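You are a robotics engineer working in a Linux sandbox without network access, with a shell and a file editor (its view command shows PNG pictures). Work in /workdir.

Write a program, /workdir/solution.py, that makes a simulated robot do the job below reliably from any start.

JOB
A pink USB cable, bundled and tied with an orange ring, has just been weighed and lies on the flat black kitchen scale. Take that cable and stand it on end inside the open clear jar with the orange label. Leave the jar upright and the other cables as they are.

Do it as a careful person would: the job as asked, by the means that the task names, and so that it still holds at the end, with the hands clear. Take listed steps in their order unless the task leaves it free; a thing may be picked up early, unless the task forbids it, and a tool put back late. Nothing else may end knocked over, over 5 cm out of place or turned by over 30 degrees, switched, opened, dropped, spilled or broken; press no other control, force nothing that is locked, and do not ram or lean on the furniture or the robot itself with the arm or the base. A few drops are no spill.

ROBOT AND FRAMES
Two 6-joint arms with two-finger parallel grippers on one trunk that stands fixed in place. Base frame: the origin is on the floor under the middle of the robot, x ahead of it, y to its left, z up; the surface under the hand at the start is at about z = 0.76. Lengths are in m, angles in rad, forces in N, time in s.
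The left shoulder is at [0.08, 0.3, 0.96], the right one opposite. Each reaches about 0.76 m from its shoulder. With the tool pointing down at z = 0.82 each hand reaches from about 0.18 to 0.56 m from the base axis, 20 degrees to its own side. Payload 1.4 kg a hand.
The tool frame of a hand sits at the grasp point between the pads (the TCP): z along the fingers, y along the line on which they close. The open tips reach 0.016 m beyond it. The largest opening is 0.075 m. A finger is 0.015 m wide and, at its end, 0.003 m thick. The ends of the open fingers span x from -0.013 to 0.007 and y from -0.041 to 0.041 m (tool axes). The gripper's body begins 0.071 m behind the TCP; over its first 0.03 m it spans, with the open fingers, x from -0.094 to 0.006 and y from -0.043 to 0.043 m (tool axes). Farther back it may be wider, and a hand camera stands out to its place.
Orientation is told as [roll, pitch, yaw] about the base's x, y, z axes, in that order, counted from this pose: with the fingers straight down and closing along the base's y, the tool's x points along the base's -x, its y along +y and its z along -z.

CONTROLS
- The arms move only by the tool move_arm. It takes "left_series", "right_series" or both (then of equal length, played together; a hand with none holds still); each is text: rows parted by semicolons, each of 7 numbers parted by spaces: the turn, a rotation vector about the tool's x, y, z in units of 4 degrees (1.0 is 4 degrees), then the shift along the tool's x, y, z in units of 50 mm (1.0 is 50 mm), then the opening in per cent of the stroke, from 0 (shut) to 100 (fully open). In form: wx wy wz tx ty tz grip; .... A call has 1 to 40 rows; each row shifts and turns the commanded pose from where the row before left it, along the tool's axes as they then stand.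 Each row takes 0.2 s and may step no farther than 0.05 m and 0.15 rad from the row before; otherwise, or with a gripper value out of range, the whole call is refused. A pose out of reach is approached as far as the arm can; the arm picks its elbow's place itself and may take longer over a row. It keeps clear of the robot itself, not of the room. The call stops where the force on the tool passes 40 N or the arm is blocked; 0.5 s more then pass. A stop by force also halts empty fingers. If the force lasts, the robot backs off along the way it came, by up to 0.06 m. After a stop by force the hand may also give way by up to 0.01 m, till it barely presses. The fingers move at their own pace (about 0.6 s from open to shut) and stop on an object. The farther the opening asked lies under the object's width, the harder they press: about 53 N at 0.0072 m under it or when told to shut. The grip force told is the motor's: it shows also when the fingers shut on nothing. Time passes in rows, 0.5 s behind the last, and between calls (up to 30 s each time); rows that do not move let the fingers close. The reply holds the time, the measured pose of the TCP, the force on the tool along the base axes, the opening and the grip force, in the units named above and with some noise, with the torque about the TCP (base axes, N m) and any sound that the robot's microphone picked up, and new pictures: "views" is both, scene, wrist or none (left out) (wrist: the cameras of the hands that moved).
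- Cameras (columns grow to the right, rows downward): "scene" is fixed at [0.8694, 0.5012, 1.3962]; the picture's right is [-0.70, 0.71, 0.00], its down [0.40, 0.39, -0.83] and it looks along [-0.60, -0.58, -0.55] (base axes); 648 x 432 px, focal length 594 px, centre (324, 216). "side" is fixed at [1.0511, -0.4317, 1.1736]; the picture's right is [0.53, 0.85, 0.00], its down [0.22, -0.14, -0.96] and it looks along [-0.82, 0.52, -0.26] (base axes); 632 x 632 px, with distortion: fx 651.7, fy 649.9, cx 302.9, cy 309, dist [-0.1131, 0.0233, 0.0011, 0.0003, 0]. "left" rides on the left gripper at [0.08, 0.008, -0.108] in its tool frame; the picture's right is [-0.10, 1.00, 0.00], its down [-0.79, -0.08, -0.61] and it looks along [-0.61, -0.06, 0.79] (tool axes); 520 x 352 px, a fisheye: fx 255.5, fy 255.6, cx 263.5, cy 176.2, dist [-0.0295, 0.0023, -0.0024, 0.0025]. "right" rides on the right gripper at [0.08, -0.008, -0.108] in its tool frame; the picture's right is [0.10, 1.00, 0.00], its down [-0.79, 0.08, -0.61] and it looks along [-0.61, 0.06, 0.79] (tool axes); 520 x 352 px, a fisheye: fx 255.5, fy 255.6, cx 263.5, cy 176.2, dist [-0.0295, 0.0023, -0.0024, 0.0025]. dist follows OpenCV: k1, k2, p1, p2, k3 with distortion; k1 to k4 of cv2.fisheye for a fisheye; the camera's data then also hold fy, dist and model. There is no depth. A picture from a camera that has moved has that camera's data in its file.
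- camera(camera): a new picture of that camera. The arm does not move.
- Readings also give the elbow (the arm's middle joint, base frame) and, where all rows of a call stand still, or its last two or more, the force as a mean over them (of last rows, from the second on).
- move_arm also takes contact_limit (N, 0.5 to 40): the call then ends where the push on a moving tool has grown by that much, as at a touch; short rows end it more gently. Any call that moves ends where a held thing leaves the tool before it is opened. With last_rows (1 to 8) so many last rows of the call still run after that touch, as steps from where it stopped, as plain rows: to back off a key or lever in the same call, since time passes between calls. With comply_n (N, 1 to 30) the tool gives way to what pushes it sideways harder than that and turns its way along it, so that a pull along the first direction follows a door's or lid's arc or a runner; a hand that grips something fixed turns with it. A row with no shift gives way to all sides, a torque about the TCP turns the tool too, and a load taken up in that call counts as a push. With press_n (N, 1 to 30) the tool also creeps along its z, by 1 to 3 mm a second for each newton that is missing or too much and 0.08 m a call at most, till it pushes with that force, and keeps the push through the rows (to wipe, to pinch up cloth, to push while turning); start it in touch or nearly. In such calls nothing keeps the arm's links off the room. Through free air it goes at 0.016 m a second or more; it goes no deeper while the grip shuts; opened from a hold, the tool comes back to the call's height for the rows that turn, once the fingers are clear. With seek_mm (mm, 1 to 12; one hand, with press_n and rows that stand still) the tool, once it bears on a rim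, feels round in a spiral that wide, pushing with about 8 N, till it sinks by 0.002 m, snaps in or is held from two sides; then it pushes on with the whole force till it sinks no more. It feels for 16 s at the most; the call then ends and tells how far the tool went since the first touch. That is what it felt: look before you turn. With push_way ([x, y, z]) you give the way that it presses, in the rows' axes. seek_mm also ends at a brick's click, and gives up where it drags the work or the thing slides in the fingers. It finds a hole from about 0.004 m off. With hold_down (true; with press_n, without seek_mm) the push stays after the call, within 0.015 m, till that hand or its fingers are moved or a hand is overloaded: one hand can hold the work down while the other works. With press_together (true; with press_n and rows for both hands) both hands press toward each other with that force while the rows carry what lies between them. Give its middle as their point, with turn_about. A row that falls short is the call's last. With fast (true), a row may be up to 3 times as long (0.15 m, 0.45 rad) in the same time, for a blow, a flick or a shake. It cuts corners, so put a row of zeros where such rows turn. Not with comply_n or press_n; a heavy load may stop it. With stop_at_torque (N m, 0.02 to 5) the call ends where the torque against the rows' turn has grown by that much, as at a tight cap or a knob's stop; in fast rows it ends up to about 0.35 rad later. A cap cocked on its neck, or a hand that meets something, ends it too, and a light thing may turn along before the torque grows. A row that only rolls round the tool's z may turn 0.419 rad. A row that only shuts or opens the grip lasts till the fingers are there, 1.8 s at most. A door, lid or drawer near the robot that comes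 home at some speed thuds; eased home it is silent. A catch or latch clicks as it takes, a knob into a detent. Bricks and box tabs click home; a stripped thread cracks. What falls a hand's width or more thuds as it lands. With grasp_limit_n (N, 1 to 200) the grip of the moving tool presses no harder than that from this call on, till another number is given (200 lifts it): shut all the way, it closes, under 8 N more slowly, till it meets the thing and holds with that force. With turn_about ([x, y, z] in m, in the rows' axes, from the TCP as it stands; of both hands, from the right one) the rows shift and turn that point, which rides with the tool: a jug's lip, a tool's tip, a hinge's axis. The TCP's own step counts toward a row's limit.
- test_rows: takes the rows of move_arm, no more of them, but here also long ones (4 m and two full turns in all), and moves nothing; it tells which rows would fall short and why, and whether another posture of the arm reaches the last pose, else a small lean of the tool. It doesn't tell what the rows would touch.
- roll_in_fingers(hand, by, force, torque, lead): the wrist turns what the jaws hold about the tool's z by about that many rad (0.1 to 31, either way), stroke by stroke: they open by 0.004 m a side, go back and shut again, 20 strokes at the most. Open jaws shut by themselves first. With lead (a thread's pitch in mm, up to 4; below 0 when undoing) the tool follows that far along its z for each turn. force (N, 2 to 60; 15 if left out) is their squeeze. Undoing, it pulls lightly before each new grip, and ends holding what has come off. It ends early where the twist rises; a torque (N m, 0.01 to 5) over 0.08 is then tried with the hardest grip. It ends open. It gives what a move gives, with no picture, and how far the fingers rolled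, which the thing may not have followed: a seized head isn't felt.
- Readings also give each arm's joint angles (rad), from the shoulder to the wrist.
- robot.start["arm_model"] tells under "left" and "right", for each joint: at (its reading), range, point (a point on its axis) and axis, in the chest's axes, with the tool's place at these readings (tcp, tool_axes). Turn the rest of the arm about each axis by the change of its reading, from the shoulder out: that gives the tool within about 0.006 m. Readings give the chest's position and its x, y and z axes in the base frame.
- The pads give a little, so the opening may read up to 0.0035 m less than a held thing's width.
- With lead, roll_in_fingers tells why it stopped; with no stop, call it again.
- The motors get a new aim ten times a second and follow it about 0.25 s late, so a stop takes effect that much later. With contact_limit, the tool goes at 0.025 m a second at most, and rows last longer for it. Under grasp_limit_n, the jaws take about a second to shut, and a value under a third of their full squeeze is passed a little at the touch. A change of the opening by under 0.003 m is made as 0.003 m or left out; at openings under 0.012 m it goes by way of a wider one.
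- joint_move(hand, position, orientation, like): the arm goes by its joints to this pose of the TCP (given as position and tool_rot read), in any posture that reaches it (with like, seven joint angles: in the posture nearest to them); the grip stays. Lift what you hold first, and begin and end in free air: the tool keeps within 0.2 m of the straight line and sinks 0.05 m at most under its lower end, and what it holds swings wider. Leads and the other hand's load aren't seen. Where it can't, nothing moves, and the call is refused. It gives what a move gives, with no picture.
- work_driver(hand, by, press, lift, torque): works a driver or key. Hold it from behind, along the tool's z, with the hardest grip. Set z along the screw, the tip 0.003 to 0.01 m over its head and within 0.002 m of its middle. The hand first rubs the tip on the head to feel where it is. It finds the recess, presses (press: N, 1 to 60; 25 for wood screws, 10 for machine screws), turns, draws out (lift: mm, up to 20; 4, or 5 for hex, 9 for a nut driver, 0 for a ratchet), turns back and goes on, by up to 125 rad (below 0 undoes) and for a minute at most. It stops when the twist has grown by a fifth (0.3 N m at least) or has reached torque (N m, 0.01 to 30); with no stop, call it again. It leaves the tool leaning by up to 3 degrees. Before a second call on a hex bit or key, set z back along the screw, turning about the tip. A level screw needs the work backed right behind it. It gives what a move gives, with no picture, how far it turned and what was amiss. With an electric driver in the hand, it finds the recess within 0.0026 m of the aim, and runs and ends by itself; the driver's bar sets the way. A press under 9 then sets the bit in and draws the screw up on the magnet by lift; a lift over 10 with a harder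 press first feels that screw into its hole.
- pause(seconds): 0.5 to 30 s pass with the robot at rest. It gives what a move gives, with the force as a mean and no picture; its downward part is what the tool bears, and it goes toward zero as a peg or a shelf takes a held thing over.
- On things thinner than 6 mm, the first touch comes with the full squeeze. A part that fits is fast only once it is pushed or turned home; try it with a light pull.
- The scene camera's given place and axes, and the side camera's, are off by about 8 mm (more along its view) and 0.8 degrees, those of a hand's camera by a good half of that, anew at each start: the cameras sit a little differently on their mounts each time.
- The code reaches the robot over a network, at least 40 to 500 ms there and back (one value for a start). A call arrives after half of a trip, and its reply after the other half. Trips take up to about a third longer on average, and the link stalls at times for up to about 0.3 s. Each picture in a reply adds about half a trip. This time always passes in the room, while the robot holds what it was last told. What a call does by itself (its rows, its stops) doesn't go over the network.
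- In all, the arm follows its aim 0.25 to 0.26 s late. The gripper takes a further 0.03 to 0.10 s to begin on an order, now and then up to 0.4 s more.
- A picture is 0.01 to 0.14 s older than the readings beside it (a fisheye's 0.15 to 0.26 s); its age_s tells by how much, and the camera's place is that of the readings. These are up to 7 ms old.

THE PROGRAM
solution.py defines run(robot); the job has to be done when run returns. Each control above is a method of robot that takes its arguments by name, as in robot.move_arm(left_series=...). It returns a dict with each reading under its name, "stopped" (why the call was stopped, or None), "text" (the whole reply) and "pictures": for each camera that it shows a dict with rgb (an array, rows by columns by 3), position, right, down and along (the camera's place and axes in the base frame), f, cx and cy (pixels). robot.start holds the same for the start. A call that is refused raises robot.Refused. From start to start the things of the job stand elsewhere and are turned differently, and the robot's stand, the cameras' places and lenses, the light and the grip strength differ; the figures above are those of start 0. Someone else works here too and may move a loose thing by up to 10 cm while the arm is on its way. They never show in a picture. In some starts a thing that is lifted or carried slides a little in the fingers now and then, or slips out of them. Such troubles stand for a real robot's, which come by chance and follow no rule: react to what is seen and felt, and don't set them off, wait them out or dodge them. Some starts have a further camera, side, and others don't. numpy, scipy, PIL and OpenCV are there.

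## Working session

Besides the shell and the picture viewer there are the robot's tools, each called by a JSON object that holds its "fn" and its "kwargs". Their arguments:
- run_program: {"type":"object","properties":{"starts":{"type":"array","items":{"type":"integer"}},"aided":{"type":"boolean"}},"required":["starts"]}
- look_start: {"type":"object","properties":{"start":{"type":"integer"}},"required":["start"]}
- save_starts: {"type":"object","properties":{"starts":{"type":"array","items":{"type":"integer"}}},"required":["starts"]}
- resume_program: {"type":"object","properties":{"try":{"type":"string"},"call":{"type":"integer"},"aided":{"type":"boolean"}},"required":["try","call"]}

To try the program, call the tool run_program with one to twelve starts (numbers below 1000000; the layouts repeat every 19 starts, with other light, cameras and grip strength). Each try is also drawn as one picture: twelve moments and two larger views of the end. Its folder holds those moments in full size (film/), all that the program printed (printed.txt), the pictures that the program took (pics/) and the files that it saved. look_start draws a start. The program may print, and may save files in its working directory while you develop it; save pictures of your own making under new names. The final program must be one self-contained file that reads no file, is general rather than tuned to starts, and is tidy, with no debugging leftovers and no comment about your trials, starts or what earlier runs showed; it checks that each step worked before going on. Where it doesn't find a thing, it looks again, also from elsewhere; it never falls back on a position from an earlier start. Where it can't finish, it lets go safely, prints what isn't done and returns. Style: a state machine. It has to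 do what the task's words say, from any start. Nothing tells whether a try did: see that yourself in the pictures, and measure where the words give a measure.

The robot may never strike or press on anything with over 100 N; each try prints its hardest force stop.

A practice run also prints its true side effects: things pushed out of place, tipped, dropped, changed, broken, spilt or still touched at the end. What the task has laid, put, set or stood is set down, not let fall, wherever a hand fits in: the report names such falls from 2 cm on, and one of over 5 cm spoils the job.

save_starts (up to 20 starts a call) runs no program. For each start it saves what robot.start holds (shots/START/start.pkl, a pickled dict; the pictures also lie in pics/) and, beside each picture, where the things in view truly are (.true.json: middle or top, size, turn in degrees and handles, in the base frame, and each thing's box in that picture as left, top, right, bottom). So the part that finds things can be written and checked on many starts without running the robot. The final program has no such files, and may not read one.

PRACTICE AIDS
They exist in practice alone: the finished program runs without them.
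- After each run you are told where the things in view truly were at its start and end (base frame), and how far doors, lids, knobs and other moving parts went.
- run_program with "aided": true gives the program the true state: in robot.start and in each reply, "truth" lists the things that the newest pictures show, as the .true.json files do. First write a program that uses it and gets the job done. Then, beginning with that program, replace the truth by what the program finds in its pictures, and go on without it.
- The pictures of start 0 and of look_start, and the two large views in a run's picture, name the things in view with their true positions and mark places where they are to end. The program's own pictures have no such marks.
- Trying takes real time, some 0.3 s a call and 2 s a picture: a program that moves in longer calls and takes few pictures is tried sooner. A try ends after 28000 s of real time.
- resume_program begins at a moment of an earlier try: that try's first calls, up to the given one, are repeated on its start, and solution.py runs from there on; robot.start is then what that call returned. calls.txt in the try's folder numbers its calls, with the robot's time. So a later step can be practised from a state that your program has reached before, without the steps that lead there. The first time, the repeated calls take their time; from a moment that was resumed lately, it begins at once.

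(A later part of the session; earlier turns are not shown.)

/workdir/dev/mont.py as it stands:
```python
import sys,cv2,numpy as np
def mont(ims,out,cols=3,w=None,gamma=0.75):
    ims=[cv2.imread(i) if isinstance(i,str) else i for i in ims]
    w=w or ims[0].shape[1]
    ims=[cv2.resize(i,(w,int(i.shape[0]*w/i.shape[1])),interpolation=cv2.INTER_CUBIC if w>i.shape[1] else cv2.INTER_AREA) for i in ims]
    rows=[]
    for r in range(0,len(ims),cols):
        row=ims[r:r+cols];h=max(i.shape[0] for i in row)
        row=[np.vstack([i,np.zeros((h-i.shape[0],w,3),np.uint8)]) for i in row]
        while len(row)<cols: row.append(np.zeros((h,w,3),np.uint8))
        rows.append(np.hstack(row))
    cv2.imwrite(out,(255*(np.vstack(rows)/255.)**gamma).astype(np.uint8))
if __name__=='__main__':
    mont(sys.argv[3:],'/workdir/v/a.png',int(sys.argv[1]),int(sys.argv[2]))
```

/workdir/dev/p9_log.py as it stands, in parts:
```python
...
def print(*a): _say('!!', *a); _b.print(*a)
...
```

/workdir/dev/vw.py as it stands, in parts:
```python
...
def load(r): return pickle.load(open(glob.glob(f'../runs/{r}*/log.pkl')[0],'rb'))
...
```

{"fn": "run_program", "kwargs": {"starts": [1,2,3,7,9,17], "aided": true}}

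```text
start 1: the program ran to its end; ended at 109 s after 73 calls; force stops 0; side effects: none; picture: runs/008_start1/film.png
truly, at the start (base frame, m): pink tied USB cable middle [0.517, -0.149, 0.785], turned -90.0 degrees; clear cable jar middle [0.464, 0.081, 0.828], turned -144.0 degrees; kitchen scale tare button middle [0.414, -0.205, 0.779], slid to -0.0 (shut 0.0, open 0.002); kitchen scale middle [0.5, -0.15, 0.769], turned -90.0 degrees; copper wool tip cleaner middle [0.67, 0.143, 0.776], turned -90.0 degrees; holder jaw middle [0.704, 0.218, 0.776], slid to -0.0 (shut 0.0, open 0.03); circuit board holder middle [0.705, 0.217, 0.769], turned -112.0 degrees; rosin dish middle [0.711, 0.273, 0.763], turned -90.0 degrees; glass dipping dish middle [0.7, -0.185, 0.77], turned -90.0 degrees; green small USB plug middle [0.637, -0.084, 0.764], turned -122.0 degrees; soldering iron cord middle [0.745, -0.319, 0.768]; loose orange rubber ring middle [0.707, -0.125, 0.761]; copper wire spool middle [0.759, 0.364, 0.775], turned -90.0 degrees; green wide USB plug middle [0.641, -0.005, 0.763], turned 114.0 degrees; green untied USB cable middle [0.689, -0.05, 0.764]; paste pot lid middle [0.801, 0.266, 0.784], turned -90.0 degrees
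truly, at the end (base frame, m): pink tied USB cable middle [0.476, 0.068, 0.821], turned 152.0 degrees; clear cable jar middle [0.464, 0.081, 0.828], turned -144.0 degrees; kitchen scale tare button middle [0.414, -0.205, 0.779], slid to -0.0 (shut 0.0, open 0.002); kitchen scale middle [0.5, -0.15, 0.769], turned -90.0 degrees; copper wool tip cleaner middle [0.67, 0.143, 0.776], turned -90.0 degrees; holder jaw middle [0.704, 0.218, 0.776], slid to -0.0 (shut 0.0, open 0.03); green small USB plug middle [0.637, -0.084, 0.764], turned -122.0 degrees; circuit board holder middle [0.705, 0.217, 0.769], turned -112.0 degrees; glass dipping dish middle [0.7, -0.185, 0.77], turned -90.0 degrees; rosin dish middle [0.711, 0.273, 0.763], turned -90.0 degrees
truly, parts that move: kitchen scale tare button slides from 0 (shut) to 2 (open) mm: -0 at the start, -0 to -0 on the way, -0 at the end; holder jaw slides from 0 (shut) to 30 (open) mm: -0 at the start, -0 to -0 on the way, -0 at the end; lamp shade turns from -25 (shut) to 35 (open) degrees: -0 at the start, -0 to -0 on the way, -0 at the end
Done: the cable stands in the jar.

start 2: the program ran to its end; ended at 105 s after 68 calls; force stops 0; side effects: none; picture: runs/008_start2/film.png
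truly, at the start (base frame, m): pink tied USB cable middle [0.567, -0.099, 0.785], turned -90.0 degrees; clear cable jar middle [0.501, 0.216, 0.828], turned 102.0 degrees; kitchen scale tare button middle [0.464, -0.155, 0.779], slid to -0.0 (shut 0.0, open 0.002); kitchen scale middle [0.55, -0.1, 0.769], turned -90.0 degrees; copper wool tip cleaner middle [0.72, 0.193, 0.776], turned -90.0 degrees; holder jaw middle [0.754, 0.268, 0.776], slid to -0.0 (shut 0.0, open 0.03); circuit board holder middle [0.755, 0.267, 0.769], turned -112.0 degrees; rosin dish middle [0.761, 0.323, 0.763], turned -90.0 degrees; glass dipping dish middle [0.75, -0.135, 0.77], turned -90.0 degrees; green wide USB plug middle [0.691, 0.045, 0.763], turned 114.0 degrees; green small USB plug middle [0.687, -0.034, 0.764], turned -122.0 degrees; soldering iron cord middle [0.795, -0.269, 0.768]; copper wire spool middle [0.809, 0.414, 0.775], turned -90.0 degrees; loose orange rubber ring middle [0.757, -0.075, 0.761]
truly, at the end (base frame, m): pink tied USB cable middle [0.484, 0.214, 0.822], turned -9.0 degrees; clear cable jar middle [0.501, 0.216, 0.828], turned 102.0 degrees; kitchen scale tare button middle [0.464, -0.155, 0.779], slid to -0.0 (shut 0.0, open 0.002); kitchen scale middle [0.55, -0.1, 0.769], turned -90.0 degrees; copper wool tip cleaner middle [0.72, 0.193, 0.776], turned -90.0 degrees
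truly, parts that move: kitchen scale tare button slides from 0 (shut) to 2 (open) mm: -0 at the start, -0 to -0 on the way, -0 at the end; holder jaw slides from 0 (shut) to 30 (open) mm: -0 at the start, -0 to -0 on the way, -0 at the end; lamp shade turns from -25 (shut) to 35 (open) degrees: -0 at the start, -0 to -0 on the way, -0 at the end
Done: the cable stands in the jar.

start 3: the program ran to its end; ended at 108 s after 69 calls; force stops 0; side effects: none; picture: runs/008_start3/film.png
truly, at the start (base frame, m): pink tied USB cable middle [0.467, -0.099, 0.785], turned -90.0 degrees; clear cable jar middle [0.491, 0.106, 0.828], turned -162.0 degrees; kitchen scale tare button middle [0.364, -0.155, 0.779], slid to -0.0 (shut 0.0, open 0.002); kitchen scale middle [0.45, -0.1, 0.769], turned -90.0 degrees; copper wool tip cleaner middle [0.62, 0.193, 0.776], turned -90.0 degrees; holder jaw middle [0.654, 0.268, 0.776], slid to -0.0 (shut 0.0, open 0.03); circuit board holder middle [0.655, 0.267, 0.769], turned -112.0 degrees; rosin dish middle [0.661, 0.323, 0.763], turned -90.0 degrees; soldering iron cord middle [0.695, -0.269, 0.768]; glass dipping dish middle [0.65, -0.135, 0.77], turned -90.0 degrees; green small USB plug middle [0.587, -0.034, 0.764], turned -122.0 degrees; green wide USB plug middle [0.591, 0.045, 0.763], turned 114.0 degrees; copper wire spool middle [0.709, 0.414, 0.775], turned -90.0 degrees; loose orange rubber ring middle [0.657, -0.075, 0.761]; paste pot lid middle [0.751, 0.316, 0.784], turned -90.0 degrees; green solder spool middle [0.743, 0.26, 0.775], turned -110.0 degrees
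truly, at the end (base frame, m): pink tied USB cable middle [0.487, 0.107, 0.814], turned 155.0 degrees; clear cable jar middle [0.49, 0.106, 0.828], turned -163.0 degrees; kitchen scale tare button middle [0.364, -0.155, 0.779], slid to -0.0 (shut 0.0, open 0.002); kitchen scale middle [0.45, -0.1, 0.769], turned -90.0 degrees; copper wool tip cleaner middle [0.62, 0.193, 0.776], turned -90.0 degrees; holder jaw middle [0.654, 0.268, 0.776], slid to -0.0 (shut 0.0, open 0.03); circuit board holder middle [0.655, 0.267, 0.769], turned -112.0 degrees; glass dipping dish middle [0.65, -0.135, 0.77], turned -90.0 degrees; rosin dish middle [0.661, 0.323, 0.763], turned -90.0 degrees; soldering iron cord middle [0.695, -0.269, 0.768]; green small USB plug middle [0.587, -0.034, 0.764], turned -122.0 degrees; green wide USB plug middle [0.591, 0.045, 0.763], turned 114.0 degrees; loose orange rubber ring middle [0.657, -0.075, 0.761]
truly, parts that move: kitchen scale tare button slides from 0 (shut) to 2 (open) mm: -0 at the start, -0 to -0 on the way, -0 at the end; holder jaw slides from 0 (shut) to 30 (open) mm: -0 at the start, -0 to -0 on the way, -0 at the end; lamp shade turns from -25 (shut) to 35 (open) degrees: -0 at the start, -0 to -0 on the way, -0 at the end
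Done: the cable stands in the jar.

start 7: the program ran to its end; ended at 104 s after 70 calls; force stops 0; side effects: none; picture: runs/008_start7/film.png
truly, at the start (base frame, m): pink tied USB cable middle [0.517, -0.199, 0.785], turned -90.0 degrees; clear cable jar middle [0.429, 0.026, 0.828], turned 82.0 degrees; kitchen scale tare button middle [0.414, -0.255, 0.779], slid to -0.0 (shut 0.0, open 0.002); kitchen scale middle [0.5, -0.2, 0.769], turned -90.0 degrees; green small USB plug middle [0.637, -0.134, 0.764], turned -122.0 degrees; glass dipping dish middle [0.7, -0.235, 0.77], turned -90.0 degrees; rosin dish middle [0.711, 0.223, 0.763], turned -90.0 degrees; holder jaw middle [0.704, 0.168, 0.776], slid to -0.0 (shut 0.0, open 0.03); loose orange rubber ring middle [0.707, -0.175, 0.761]; circuit board holder middle [0.705, 0.167, 0.769], turned -112.0 degrees; copper wool tip cleaner middle [0.67, 0.093, 0.776], turned -90.0 degrees; green wide USB plug middle [0.641, -0.055, 0.763], turned 114.0 degrees; soldering iron cord middle [0.745, -0.369, 0.768]; green untied USB cable middle [0.689, -0.1, 0.764]; copper wire spool middle [0.759, 0.314, 0.775], turned -90.0 degrees; blue small USB plug middle [0.754, -0.175, 0.764], turned -112.0 degrees
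truly, at the end (base frame, m): pink tied USB cable middle [0.444, 0.012, 0.821], turned 142.0 degrees; clear cable jar middle [0.429, 0.026, 0.828], turned 82.0 degrees; kitchen scale tare button middle [0.414, -0.255, 0.779], slid to -0.0 (shut 0.0, open 0.002); kitchen scale middle [0.5, -0.2, 0.769], turned -90.0 degrees; green small USB plug middle [0.637, -0.134, 0.764], turned -122.0 degrees; glass dipping dish middle [0.7, -0.235, 0.77], turned -90.0 degrees; green wide USB plug middle [0.641, -0.055, 0.763], turned 114.0 degrees; loose orange rubber ring middle [0.707, -0.175, 0.761]; holder jaw middle [0.704, 0.168, 0.776], slid to -0.0 (shut 0.0, open 0.03); copper wool tip cleaner middle [0.67, 0.093, 0.776], turned -90.0 degrees; rosin dish middle [0.711, 0.223, 0.763], turned -90.0 degrees; circuit board holder middle [0.705, 0.167, 0.769], turned -112.0 degrees
truly, parts that move: kitchen scale tare button slides from 0 (shut) to 2 (open) mm: -0 at the start, -0 to -0 on the way, -0 at the end; holder jaw slides from 0 (shut) to 30 (open) mm: -0 at the start, -0 to -0 on the way, -0 at the end
Done: the cable stands in the jar.

start 9: the program ran to its end; ended at 181 s after 123 calls; force stops 5, the hardest at 40 N; side effects: none; picture: runs/008_start9/film.png
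truly, at the start (base frame, m): pink tied USB cable middle [0.567, -0.149, 0.785], turned -90.0 degrees; clear cable jar middle [0.562, 0.04, 0.828], turned 65.0 degrees; kitchen scale tare button middle [0.464, -0.205, 0.779], slid to -0.0 (shut 0.0, open 0.002); kitchen scale middle [0.55, -0.15, 0.769], turned -90.0 degrees; copper wool tip cleaner middle [0.72, 0.143, 0.776], turned -90.0 degrees; holder jaw middle [0.754, 0.218, 0.776], slid to -0.0 (shut 0.0, open 0.03); green small USB plug middle [0.687, -0.084, 0.764], turned -122.0 degrees; circuit board holder middle [0.755, 0.217, 0.769], turned -112.0 degrees; rosin dish middle [0.761, 0.273, 0.763], turned -90.0 degrees; glass dipping dish middle [0.75, -0.185, 0.77], turned -90.0 degrees; soldering iron cord middle [0.795, -0.319, 0.768]; loose orange rubber ring middle [0.757, -0.125, 0.761]; copper wire spool middle [0.809, 0.364, 0.775], turned -90.0 degrees; green wide USB plug middle [0.691, -0.005, 0.763], turned 114.0 degrees; green untied USB cable middle [0.739, -0.05, 0.764]
truly, at the end (base frame, m): pink tied USB cable middle [0.578, 0.03, 0.821], turned 150.0 degrees; clear cable jar middle [0.562, 0.04, 0.828], turned 64.0 degrees; kitchen scale tare button middle [0.464, -0.205, 0.779], slid to -0.0 (shut 0.0, open 0.002); kitchen scale middle [0.55, -0.15, 0.769], turned -90.0 degrees
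truly, parts that move: kitchen scale tare button slides from 0 (shut) to 2 (open) mm: -0 at the start, -0 to -0 on the way, -0 at the end; holder jaw slides from 0 (shut) to 30 (open) mm: -0 at the start, -0 to -0 on the way, -0 at the end
GRASP: the right arm was stopped: stopped in row 2 (right hand): the force on the tool passed its limit at 40 N (the readings are from after the stop); the commanded pose is now the measured one
GRASP: the right arm was stopped: stopped in row 2 (right hand): the force on the tool passed its limit at 40 N (the readings are from after the stop); the commanded pose is now the measured one
RECOVER: the right arm was stopped: stopped in row 1 (right hand): the force on the tool passed its limit at 40 N (the readings are from after the stop); the commanded pose is now the measured one
GRASP: the right arm was stopped: stopped in row 2 (right hand): the force on the tool passed its limit at 40 N (the readings are from after the stop); the commanded pose is now the measured one
GRASP: the right arm was stopped: stopped in row 3 (right hand): the force on the tool passed its limit at 40 N (the readings are from after the stop); the commanded pose is now the measured one
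Done: the cable stands in the jar.

start 17: the program ran to its end; ended at 105 s after 70 calls; force stops 0; side effects: none; picture: runs/008_start17/film.png
truly, at the start (base frame, m): pink tied USB cable middle [0.467, -0.199, 0.785], turned -90.0 degrees; clear cable jar middle [0.449, 0.021, 0.828], turned 70.0 degrees; kitchen scale tare button middle [0.364, -0.255, 0.779], slid to -0.0 (shut 0.0, open 0.002); kitchen scale middle [0.45, -0.2, 0.769], turned -90.0 degrees; green small USB plug middle [0.587, -0.134, 0.764], turned -122.0 degrees; glass dipping dish middle [0.65, -0.235, 0.77], turned -90.0 degrees; rosin dish middle [0.661, 0.223, 0.763], turned -90.0 degrees; holder jaw middle [0.654, 0.168, 0.776], slid to -0.0 (shut 0.0, open 0.03); circuit board holder middle [0.655, 0.167, 0.769], turned -112.0 degrees; loose orange rubber ring middle [0.657, -0.175, 0.761]; copper wool tip cleaner middle [0.62, 0.093, 0.776], turned -90.0 degrees; soldering iron cord middle [0.695, -0.369, 0.768]; copper wire spool middle [0.709, 0.314, 0.775], turned -90.0 degrees; green wide USB plug middle [0.591, -0.055, 0.763], turned 114.0 degrees; green untied USB cable middle [0.639, -0.1, 0.764]; blue small USB plug middle [0.704, -0.175, 0.764], turned -112.0 degrees
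truly, at the end (base frame, m): pink tied USB cable middle [0.435, 0.027, 0.819], turned 155.0 degrees; clear cable jar middle [0.449, 0.021, 0.828], turned 70.0 degrees; kitchen scale tare button middle [0.364, -0.255, 0.779], slid to -0.0 (shut 0.0, open 0.002); kitchen scale middle [0.45, -0.2, 0.769], turned -90.0 degrees; green small USB plug middle [0.587, -0.134, 0.764], turned -122.0 degrees; glass dipping dish middle [0.65, -0.235, 0.77], turned -90.0 degrees; holder jaw middle [0.654, 0.168, 0.776], slid to -0.0 (shut 0.0, open 0.03); rosin dish middle [0.661, 0.223, 0.763], turned -90.0 degrees; copper wool tip cleaner middle [0.62, 0.093, 0.776], turned -90.0 degrees; circuit board holder middle [0.655, 0.167, 0.769], turned -112.0 degrees; loose orange rubber ring middle [0.657, -0.175, 0.761]; green wide USB plug middle [0.591, -0.055, 0.763], turned 114.0 degrees; green untied USB cable middle [0.639, -0.1, 0.764]; copper wire spool middle [0.709, 0.314, 0.775], turned -90.0 degrees; soldering iron cord middle [0.695, -0.369, 0.768]; blue small USB plug middle [0.704, -0.175, 0.764], turned -112.0 degrees
truly, parts that move: kitchen scale tare button slides from 0 (shut) to 2 (open) mm: -0 at the start, -0 to -0 on the way, -0 at the end; holder jaw slides from 0 (shut) to 30 (open) mm: -0 at the start, -0 to -0 on the way, -0 at the end; lamp shade turns from -25 (shut) to 35 (open) degrees: -0 at the start, -0 to -0 on the way, -0 at the end
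Done: the cable stands in the jar.
```

```bash
cd /workdir && sed -e 's/ jar (\[.*$//' runs/008_start9/trace.txt | cut -c1-150 | awk '/== reach/{p=1} /== present/{exit} p' | grep -v 'find_jar\|lying_c' | head -48; echo; cut -c1-170 runs/008_start3/trace.txt | awk '/== carry/{p=1} p'
```

```text
== reach t=10.3
   r sweep 7.5s [ 0.573 -0.166  0.877] err [0 2 7] 1d gap 0.0751 q [ 6 54 55 63 76 94]
  #4 right cable ([0.567, -0.149, 0.785], -90.0, [0.778, 0.791])
     sight_cable#4: [ 0.572 -0.148  0.797] moved [-2  3 12] tool [ -3 -12  81] ax [ 0.967 -0.01   0.253]
  #5 scene cable ([0.567, -0.149, 0.785], -90.0, [0.778, 0.791])
== grasp t=17.8
   r glide 2.3s [ 0.571 -0.148  0.841] err [-1 -1 -2] 1d gap 0.0551
  #6 right cable ([0.567, -0.149, 0.785], -90.0, [0.778, 0.791])
     sight_cable#6: [ 0.583 -0.144  0.808] moved [11  4 11] tool [-5 12 32] ax [ 0.967 -0.004  0.254]
   r glide 2.1s [ 0.606 -0.141  0.816] err [ 23   2 -19] 6d gap 0.0551
!! GRASP: the right arm was stopped: stopped in row 2 (right hand): the force on the tool passed its limit at 40 N (the readings are from after the st
== recover t=22.2
   r glide 2.1s [ 0.552 -0.151  0.885] err [-1  1  3] 1d gap 0.0551
== survey t=24.3
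   r sweep 5.6s [ 0.368 -0.269  1.04 ] err [-2  1  0] 1d gap 0.0551 q [  0 -11 105  55  73 -25]
  #7 scene cable ([0.567, -0.149, 0.785], -90.0, [0.778, 0.791])
  #8 side cable ([0.567, -0.149, 0.785], -90.0, [0.778, 0.791])
  #9 left cable ([0.567, -0.149, 0.785], -90.0, [0.778, 0.791])
  #10 right cable ([0.567, -0.149, 0.785], -90.0, [0.778, 0.791])
== reach t=29.9
   r sweep 7.5s [ 0.57  -0.172  0.876] err [ 1 -3  7] 1d gap 0.0751 q [ 5 52 57 61 76 94]
  #11 right cable ([0.567, -0.149, 0.785], -90.0, [0.778, 0.791])
     sight_cable#11: [ 0.571 -0.148  0.797] moved [-2  3 13] tool [  3 -10  82] ax [ 0.965 -0.018  0.262]
  #12 scene cable ([0.567, -0.149, 0.785], -90.0, [0.778, 0.791])
== grasp t=37.4
   r glide 2.3s [ 0.574 -0.147  0.844] err [2 0 1] 0d gap 0.0551
  #13 right cable ([0.567, -0.149, 0.785], -90.0, [0.778, 0.791])
     sight_cable#13: [ 0.585 -0.144  0.814] moved [14  4 17] tool [-5 11 30] ax [ 0.972 -0.006  0.236]
   r glide 2.4s [ 0.604 -0.143  0.821] err [ 19   0 -20] 6d gap 0.0551
!! GRASP: the right arm was stopped: stopped in row 2 (right hand): the force on the tool passed its limit at 40 N (the readings are from after the st
== recover t=42.1
   r glide 0.8s [ 0.594 -0.144  0.804] err [ 42   8 -78] 3d gap 0.0551
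!! RECOVER: the right arm was stopped: stopped in row 1 (right hand): the force on the tool passed its limit at 40 N (the readings are from after the 
== recover t=42.9
== survey t=42.9
   r sweep 5.5s [ 0.367 -0.268  1.045] err [-3  2  5] 4d gap 0.0551 q [  0 -14 107  52  72 -25]
  #14 scene cable ([0.567, -0.149, 0.785], -90.0, [0.778, 0.791])
  #15 side cable ([0.567, -0.149, 0.785], -90.0, [0.778, 0.791])
  #16 left cable ([0.567, -0.149, 0.785], -90.0, [0.778, 0.791])
  #17 right cable ([0.567, -0.149, 0.785], -90.0, [0.778, 0.791])
== reach t=48.4
   r sweep 7.5s [ 0.575 -0.173  0.878] err [ 3 -5  8] 1d gap 0.0751 q [ 5 54 54 63 76 94]
  #18 right cable ([0.567, -0.149, 0.785], -90.0, [0.778, 0.791])
     sight_cable#18: [ 0.572 -0.149  0.797] moved [-2  2 12] tool [  4 -15  83] ax [ 0.968 -0.016  0.251]
  #19 scene cable ([0.567, -0.149, 0.785], -90.0, [0.778, 0.791])
== grasp t=55.9
   r glide 2.3s [ 0.57  -0.149  0.839] err [-2 -2 -2] 0d gap 0.0551
  #20 right cable ([0.567, -0.149, 0.785], -90.0, [0.778, 0.791])

== carry t=72.2
  #16 scene cable ([0.425, -0.07, 0.919], 93.0, [0.868, 0.97]) jar ([0.491, 0.106, 0.828], 0)
     find_jar#16: [0.495 0.112 0.887] up [-0.01   0.011] score 0.48
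   l sweep 4.2s [0.448 0.121 1.037] err [-1 -6  4] 1d gap 0.0126 q [25 23 65 67 90  0]
  #17 left cable ([0.464, 0.105, 0.993], 163.0, [0.933, 1.052]) jar ([0.491, 0.106, 0.828], 0)
     sight_cable#17: [0.446 0.118 0.997] moved [ 0  0 -1] tool [17 -3 36] ax [ 0.395 -0.035  0.918]
     find_jar#17: [0.474 0.119 0.896] up [ 0.066 -0.019] score 0.61
   l glide 1.9s [0.462 0.125 1.019] err [-1  1  0] 1d gap 0.0126
  #18 left cable ([0.476, 0.111, 0.973], -168.0, [0.914, 1.032]) jar ([0.491, 0.106, 0.828], 0)
     sight_cable#18: [0.459 0.123 0.979] moved [0 0 0] tool [18 -3 36] ax [ 0.391 -0.036  0.92 ]
     find_jar#18: [0.475 0.118 0.898] up [ 0.058 -0.014] score 0.76
== lower t=78.3
   l glide 1.7s [0.475 0.119 1.014] err [ 1  1 -1] 0d gap 0.0126
   l feel_down 4.3s [0.476 0.118 0.968] (0.035,) went [  2  -1 -46] F [7.73, -3.7, 2.84] gap 0.0126
   l glide 1.5s [0.473 0.119 0.937] err [0 1 0] 0d gap 0.0126
  #19 left cable ([0.488, 0.105, 0.891], -170.0, [0.832, 0.949]) jar ([0.491, 0.106, 0.828], 0)
     find_jar#19: [0.48  0.116 0.899] up [ 0.067 -0.015] score 0.88
   l glide 3.0s [0.478 0.117 0.913] err [ 0  0 -1] 0d gap 0.0126
  #20 left cable ([0.493, 0.103, 0.867], -179.0, [0.808, 0.926]) jar ([0.491, 0.106, 0.828], 0)
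     find_jar#20: [0.481 0.114 0.899] up [ 0.064 -0.017] score 0.79
   l glide 1.8s [0.48  0.115 0.891] err [0 0 0] 0d gap 0.0126
   l feel_down 5.2s [0.487 0.111 0.865] (0.05,) went [  7  -3 -26] F [0.29, 0.1, 4.01] gap 0.0126
== release t=95.8
   l grip 1.3s [0.486 0.112 0.865] (0.022600000000000002,) went [-1  1  0] F [-0.76, 0.44, 2.13] gap 0.0226
   l glide 3.2s [0.478 0.115 0.941] err [-1  0  3] 0d gap 0.0226
   l glide 2.4s [0.474 0.118 1.04 ] err [0 0 9] 1d gap 0.0226
== verify t=103.9
   l sweep 1.6s [0.41  0.147 0.993] err [ 2  0 -3] 1d gap 0.0226 q [24 11 90 54 90  0]
  #21 left cable ([0.487, 0.107, 0.814], 155.0, [0.756, 0.871]) jar ([0.49, 0.106, 0.828], 0)
     find_jar#21: [0.474 0.118 0.894] up [ 0.077 -0.024] score 0.82
     standing_share#21: 0.97
== finish t=105.5
   l sweep 2.5s [0.371 0.269 1.042] err [ 1 -1  3] 1d gap 0.0226 q [  0 -11 104  55  74 -25]
!! Done: the cable stands in the jar.
```

```bash
cd /workdir && sed -n 18,36p runs/008_start9/calls.txt | cut -c1-260
```

```text
18 30.0 s camera
19 30.2 s camera
20 30.4 s camera
21 30.6 s camera
22 37.4 s move_arm
23 37.5 s camera
24 37.8 s camera
25 39.7 s move_arm
26 39.8 s camera
27 40.8 s move_arm
28 42.1 s move_arm
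29 42.9 s move_arm
30 48.4 s move_arm
31 48.5 s camera
32 48.8 s camera
33 49.0 s camera
34 49.2 s camera
35 55.9 s move_arm
36 56.0 s camera
```

```bash
cd /workdir/dev && python3 vw.py p 6 r008_start9 4 6 13 r008_start3 4 6 7; for s in 1 2 3 7 9 17; do echo $s; grep -A1 'right cable' ../runs/008_start$s/trace.txt | grep sight_cable | head -5 | cut -c1-110; grep 'r feel_down\|r grip' ../runs/008_start$s/trace.txt | cut -c1-120 | head -4;  done;  sed -e 's/ jar (\[.*$//' ../runs/008_start9/trace.txt | cut -c1-130 | awk '/== present/{exit} {print}' | tail -16
```

```text
1
     sight_cable#7: [ 0.522 -0.154  0.781] moved [ 2 -3 -4] tool [-17   4  46] ax [0.961 0.007 0.278]
     sight_cable#8: [ 0.522 -0.152  0.78 ] moved [ 0  2 -2] tool [-3 -1 13] ax [ 0.963 -0.003  0.27 ]
     sight_cable#11: [ 0.487 -0.094  0.947] moved [ 2  0 -3] tool [-6  2 14] ax [ 0.962 -0.018  0.271]
   r feel_down 5.0s [ 0.523 -0.153  0.793] (0.04,) went [  4   1 -13] F [-0.54, -0.52, 5.36] gap 0.0551
   r grip 1.5s [ 0.518 -0.153  0.792] (0.034,) went [-4  0 -1] F [-3.46, -0.52, 3.79] gap 0.034
   r feel_down 1.5s [ 0.519 -0.153  0.792] (0.008,) went [0 0 0] F [-1.59, -0.69, 5.24] gap 0.034
   r grip 1.6s [ 0.523 -0.151  0.792] (0.0,) went [4 1 0] F [0.8, 0.01, 3.05] gap 0.023
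2
     sight_cable#6: [ 0.567 -0.091  0.796] moved [ 1  0 -4] tool [-16   2  47] ax [ 0.969 -0.01   0.249]
     sight_cable#7: [ 0.568 -0.093  0.793] moved [ 1 -2 -2] tool [-5  0  2] ax [ 0.972 -0.015  0.234]
     sight_cable#9: [ 0.522 -0.141  0.914] moved [-2  0 -4] tool [-8 -2  3] ax [ 0.974 -0.015  0.228]
   r feel_down 4.5s [ 0.568 -0.088  0.797] (0.04,) went [  1   1 -27] F [-1.06, -0.46, 4.62] gap 0.0551
   r grip 1.6s [ 0.564 -0.088  0.796] (0.034,) went [-4  0 -1] F [-3.48, -0.48, 3.53] gap 0.0341
   r feel_down 1.5s [ 0.564 -0.088  0.796] (0.008,) went [0 0 0] F [-4.42, -1.44, 4.86] gap 0.0343
   r grip 1.5s [ 0.568 -0.087  0.796] (0.0,) went [4 1 0] F [1.54, 0.15, 3.1] gap 0.026
3
     sight_cable#7: [ 0.466 -0.102  0.785] moved [ 1 -2  0] tool [-5 -4 44] ax [0.995 0.007 0.098]
     sight_cable#8: [ 0.466 -0.101  0.784] moved [ 0  1 -2] tool [-6  0 10] ax [0.995 0.004 0.099]
     sight_cable#11: [ 0.422 -0.068  0.924] moved [1 0 0] tool [-7  1  9] ax [0.996 0.03  0.082]
   r feel_down 4.8s [ 0.466 -0.106  0.794] (0.04,) went [ -1  -1 -18] F [1.0, 1.31, 5.07] gap 0.0551
   r grip 1.5s [ 0.466 -0.106  0.794] (0.034,) went [0 0 0] F [2.87, 2.14, 4.01] gap 0.034
   r feel_down 1.5s [ 0.466 -0.106  0.794] (0.008,) went [0 0 0] F [3.82, 3.1, 4.84] gap 0.034
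   r grip 1.5s [ 0.465 -0.106  0.794] (0.0,) went [0 0 0] F [0.39, 0.5, 3.03] gap 0.0207
7
     sight_cable#6: [ 0.523 -0.197  0.791] moved [ 0  0 -2] tool [-13   4  45] ax [0.97  0.001 0.242]
     sight_cable#7: [ 0.522 -0.199  0.788] moved [-1 -1 -3] tool [-5 -3  8] ax [ 0.969 -0.004  0.248]
     sight_cable#9: [ 0.496 -0.137  0.945] moved [ 1  0 -1] tool [-7  1  9] ax [0.967 0.002 0.256]
   r feel_down 4.7s [ 0.526 -0.196  0.797] (0.04,) went [  5   1 -17] F [-1.24, -0.52, 5.44] gap 0.055
   r grip 1.5s [ 0.526 -0.195  0.797] (0.034,) went [0 0 0] F [-2.05, -0.57, 3.23] gap 0.034
   r feel_down 1.4s [ 0.526 -0.195  0.797] (0.008,) went [0 0 0] F [-2.49, -0.6, 5.06] gap 0.034
   r grip 1.5s [ 0.526 -0.195  0.797] (0.0,) went [0 0 0] F [-3.58, -0.21, 3.28] gap 0.021
9
     sight_cable#6: [ 0.583 -0.144  0.808] moved [11  4 11] tool [-5 12 32] ax [ 0.967 -0.004  0.254]
     sight_cable#13: [ 0.585 -0.144  0.814] moved [14  4 17] tool [-5 11 30] ax [ 0.972 -0.006  0.236]
     sight_cable#20: [ 0.583 -0.144  0.809] moved [11  4 12] tool [-4 13 31] ax [ 0.972 -0.     0.233]
     sight_cable#27: [ 0.586 -0.143  0.81 ] moved [12  4 14] tool [-4 12 29] ax [ 0.97  -0.001  0.245]
     sight_cable#34: [ 0.607 -0.143  0.798] moved [2 4 1] tool [-10   3  42] ax [0.963 0.017 0.268]
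   r feel_down 4.8s [ 0.608 -0.143  0.803] (0.04,) went [  0   0 -15] F [6.87, 0.27, 4.79] gap 0.0547
   r grip 1.4s [ 0.613 -0.144  0.803] (0.034,) went [ 5  0 -1] F [0.42, -0.33, 2.33] gap 0.0338
   r feel_down 1.6s [ 0.613 -0.144  0.802] (0.008,) went [ 0  0 -1] F [-2.37, -0.97, 3.73] gap 0.0337
   r grip 1.4s [ 0.613 -0.143  0.803] (0.0,) went [1 0 0] F [-4.37, -1.15, 2.52] gap 0.0203
17
     sight_cable#6: [ 0.474 -0.204  0.795] moved [ 4 -2  2] tool [-8 -5 43] ax [0.966 0.022 0.256]
     sight_cable#7: [ 0.476 -0.204  0.793] moved [ 2  0 -2] tool [-1  3  2] ax [0.969 0.001 0.248]
     sight_cable#9: [ 0.443 -0.144  0.932] moved [-3  2 -3] tool [-3 -3  4] ax [0.971 0.062 0.233]
   r feel_down 4.3s [ 0.479 -0.204  0.795] (0.04,) went [  4   2 -27] F [-0.78, 0.62, 5.11] gap 0.055
   r grip 1.4s [ 0.478 -0.205  0.794] (0.034,) went [-1 -1 -1] F [1.04, 1.38, 2.67] gap 0.0339
   r feel_down 1.4s [ 0.478 -0.205  0.794] (0.008,) went [0 0 0] F [0.39, 1.22, 4.62] gap 0.0339
   r grip 1.5s [ 0.478 -0.205  0.794] (0.0,) went [-1  0  0] F [-3.48, -0.62, 3.07] gap 0.0198
     lying_cables#32: [(array([ 0.605, -0.148,  0.784]), 1.06)]
     sight_cable#32: [ 0.605 -0.147  0.797] moved [ 0  1 12] tool [-16 -12  82] ax [ 0.912 -0.004  0.411]
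  #33 scene cable ([0.602, -0.148, 0.785], -110.0, [0.778, 0.791])
     find_jar#33: [0.574 0.042 0.914] up [-0.003  0.001] score 0.44
== grasp t=96.8
   r glide 2.5s [ 0.604 -0.143  0.84 ] err [-2  2 -1] 1d gap 0.0551
  #34 right cable ([0.602, -0.148, 0.785], -110.0, [0.778, 0.791])
     sight_cable#34: [ 0.607 -0.143  0.798] moved [2 4 1] tool [-10   3  42] ax [0.963 0.017 0.268]
   r glide 4.3s [ 0.608 -0.143  0.819] err [ 1 -2 -6] 1d gap 0.0551
   r feel_down 4.8s [ 0.608 -0.143  0.803] (0.04,) went [  0   0 -15] F [6.87, 0.27, 4.79] gap 0.0547
  #35 right cable ([0.602, -0.148, 0.785], -110.0, [0.778, 0.791])
     sight_cable#35: [ 0.604 -0.143  0.796] moved [-3 -1 -2] tool [-4 -4  6] ax [0.973 0.011 0.231]
   r grip 1.4s [ 0.613 -0.144  0.803] (0.034,) went [ 5  0 -1] F [0.42, -0.33, 2.33] gap 0.0338
   r feel_down 1.6s [ 0.613 -0.144  0.802] (0.008,) went [ 0  0 -1] F [-2.37, -0.97, 3.73] gap 0.0337
   r grip 1.4s [ 0.613 -0.143  0.803] (0.0,) went [1 0 0] F [-4.37, -1.15, 2.52] gap 0.0203
   r glide 3.3s [ 0.586 -0.151  0.879] err [-1  0 -3] 1d gap 0.0202
```

View /workdir/v/a.png

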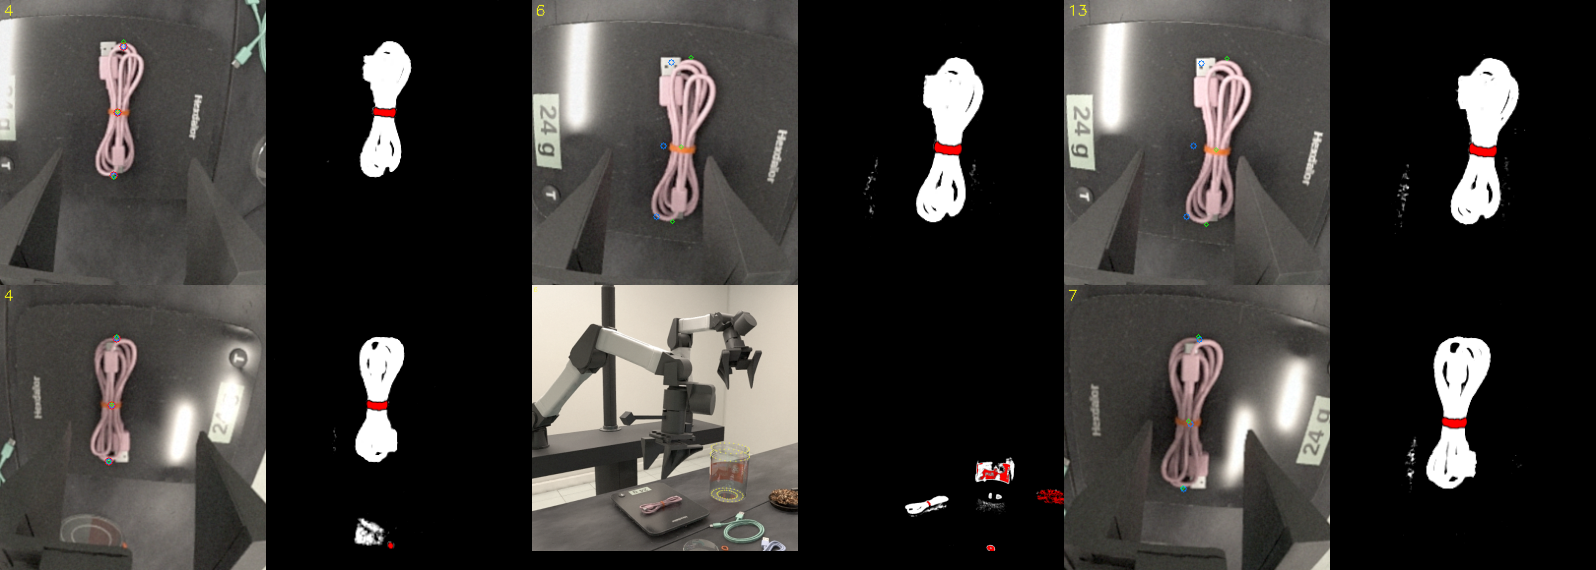

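```bash
cd /workdir/dev && ls ../runs/008_start9/film | head -20; python3 - <<'E'
from vw import *
L=load('008_start9')
for n in (4,6,11,13,34):
    e=L[n];P=e['poses']['right'];print(n,P[:3,3],P[:3,2],e['pic']['position'],e['pic'].get('age_s'))
ims=[]
import glob
f=sorted(glob.glob('../runs/008_start9/film/*'))
ims=[cv2.imread(f[i]) for i in (1,2,3,4)]+[L[6]['pic']['rgb'][:,:,::-1].copy(),L[5]['pic']['rgb'][:,:,::-1].copy()]
mont(ims,'/workdir/v/a.png',3,560)
E
```

```text
00_0s.png
01_18s.png
02_30s.png
03_43s.png
04_56s.png
05_69s.png
06_83s.png
07_97s.png
08_115s.png
09_134s.png
10_161s.png
11_181s.png
4 [ 0.573 -0.166  0.877] [ 0.13   0.264 -0.956] [ 0.545 -0.117  0.999] 0.19
6 [ 0.571 -0.148  0.841] [-0.008  0.254 -0.967] [ 0.562 -0.098  0.965] 0.184
11 [ 0.57  -0.172  0.876] [ 0.134  0.259 -0.956] [ 0.544 -0.123  0.998] 0.187
13 [ 0.574 -0.147  0.844] [-0.     0.259 -0.966] [ 0.563 -0.098  0.967] 0.18
34 [ 0.604 -0.143  0.84 ] [ 0.073  0.259 -0.963] [ 0.612 -0.096  0.965] 0.185
```

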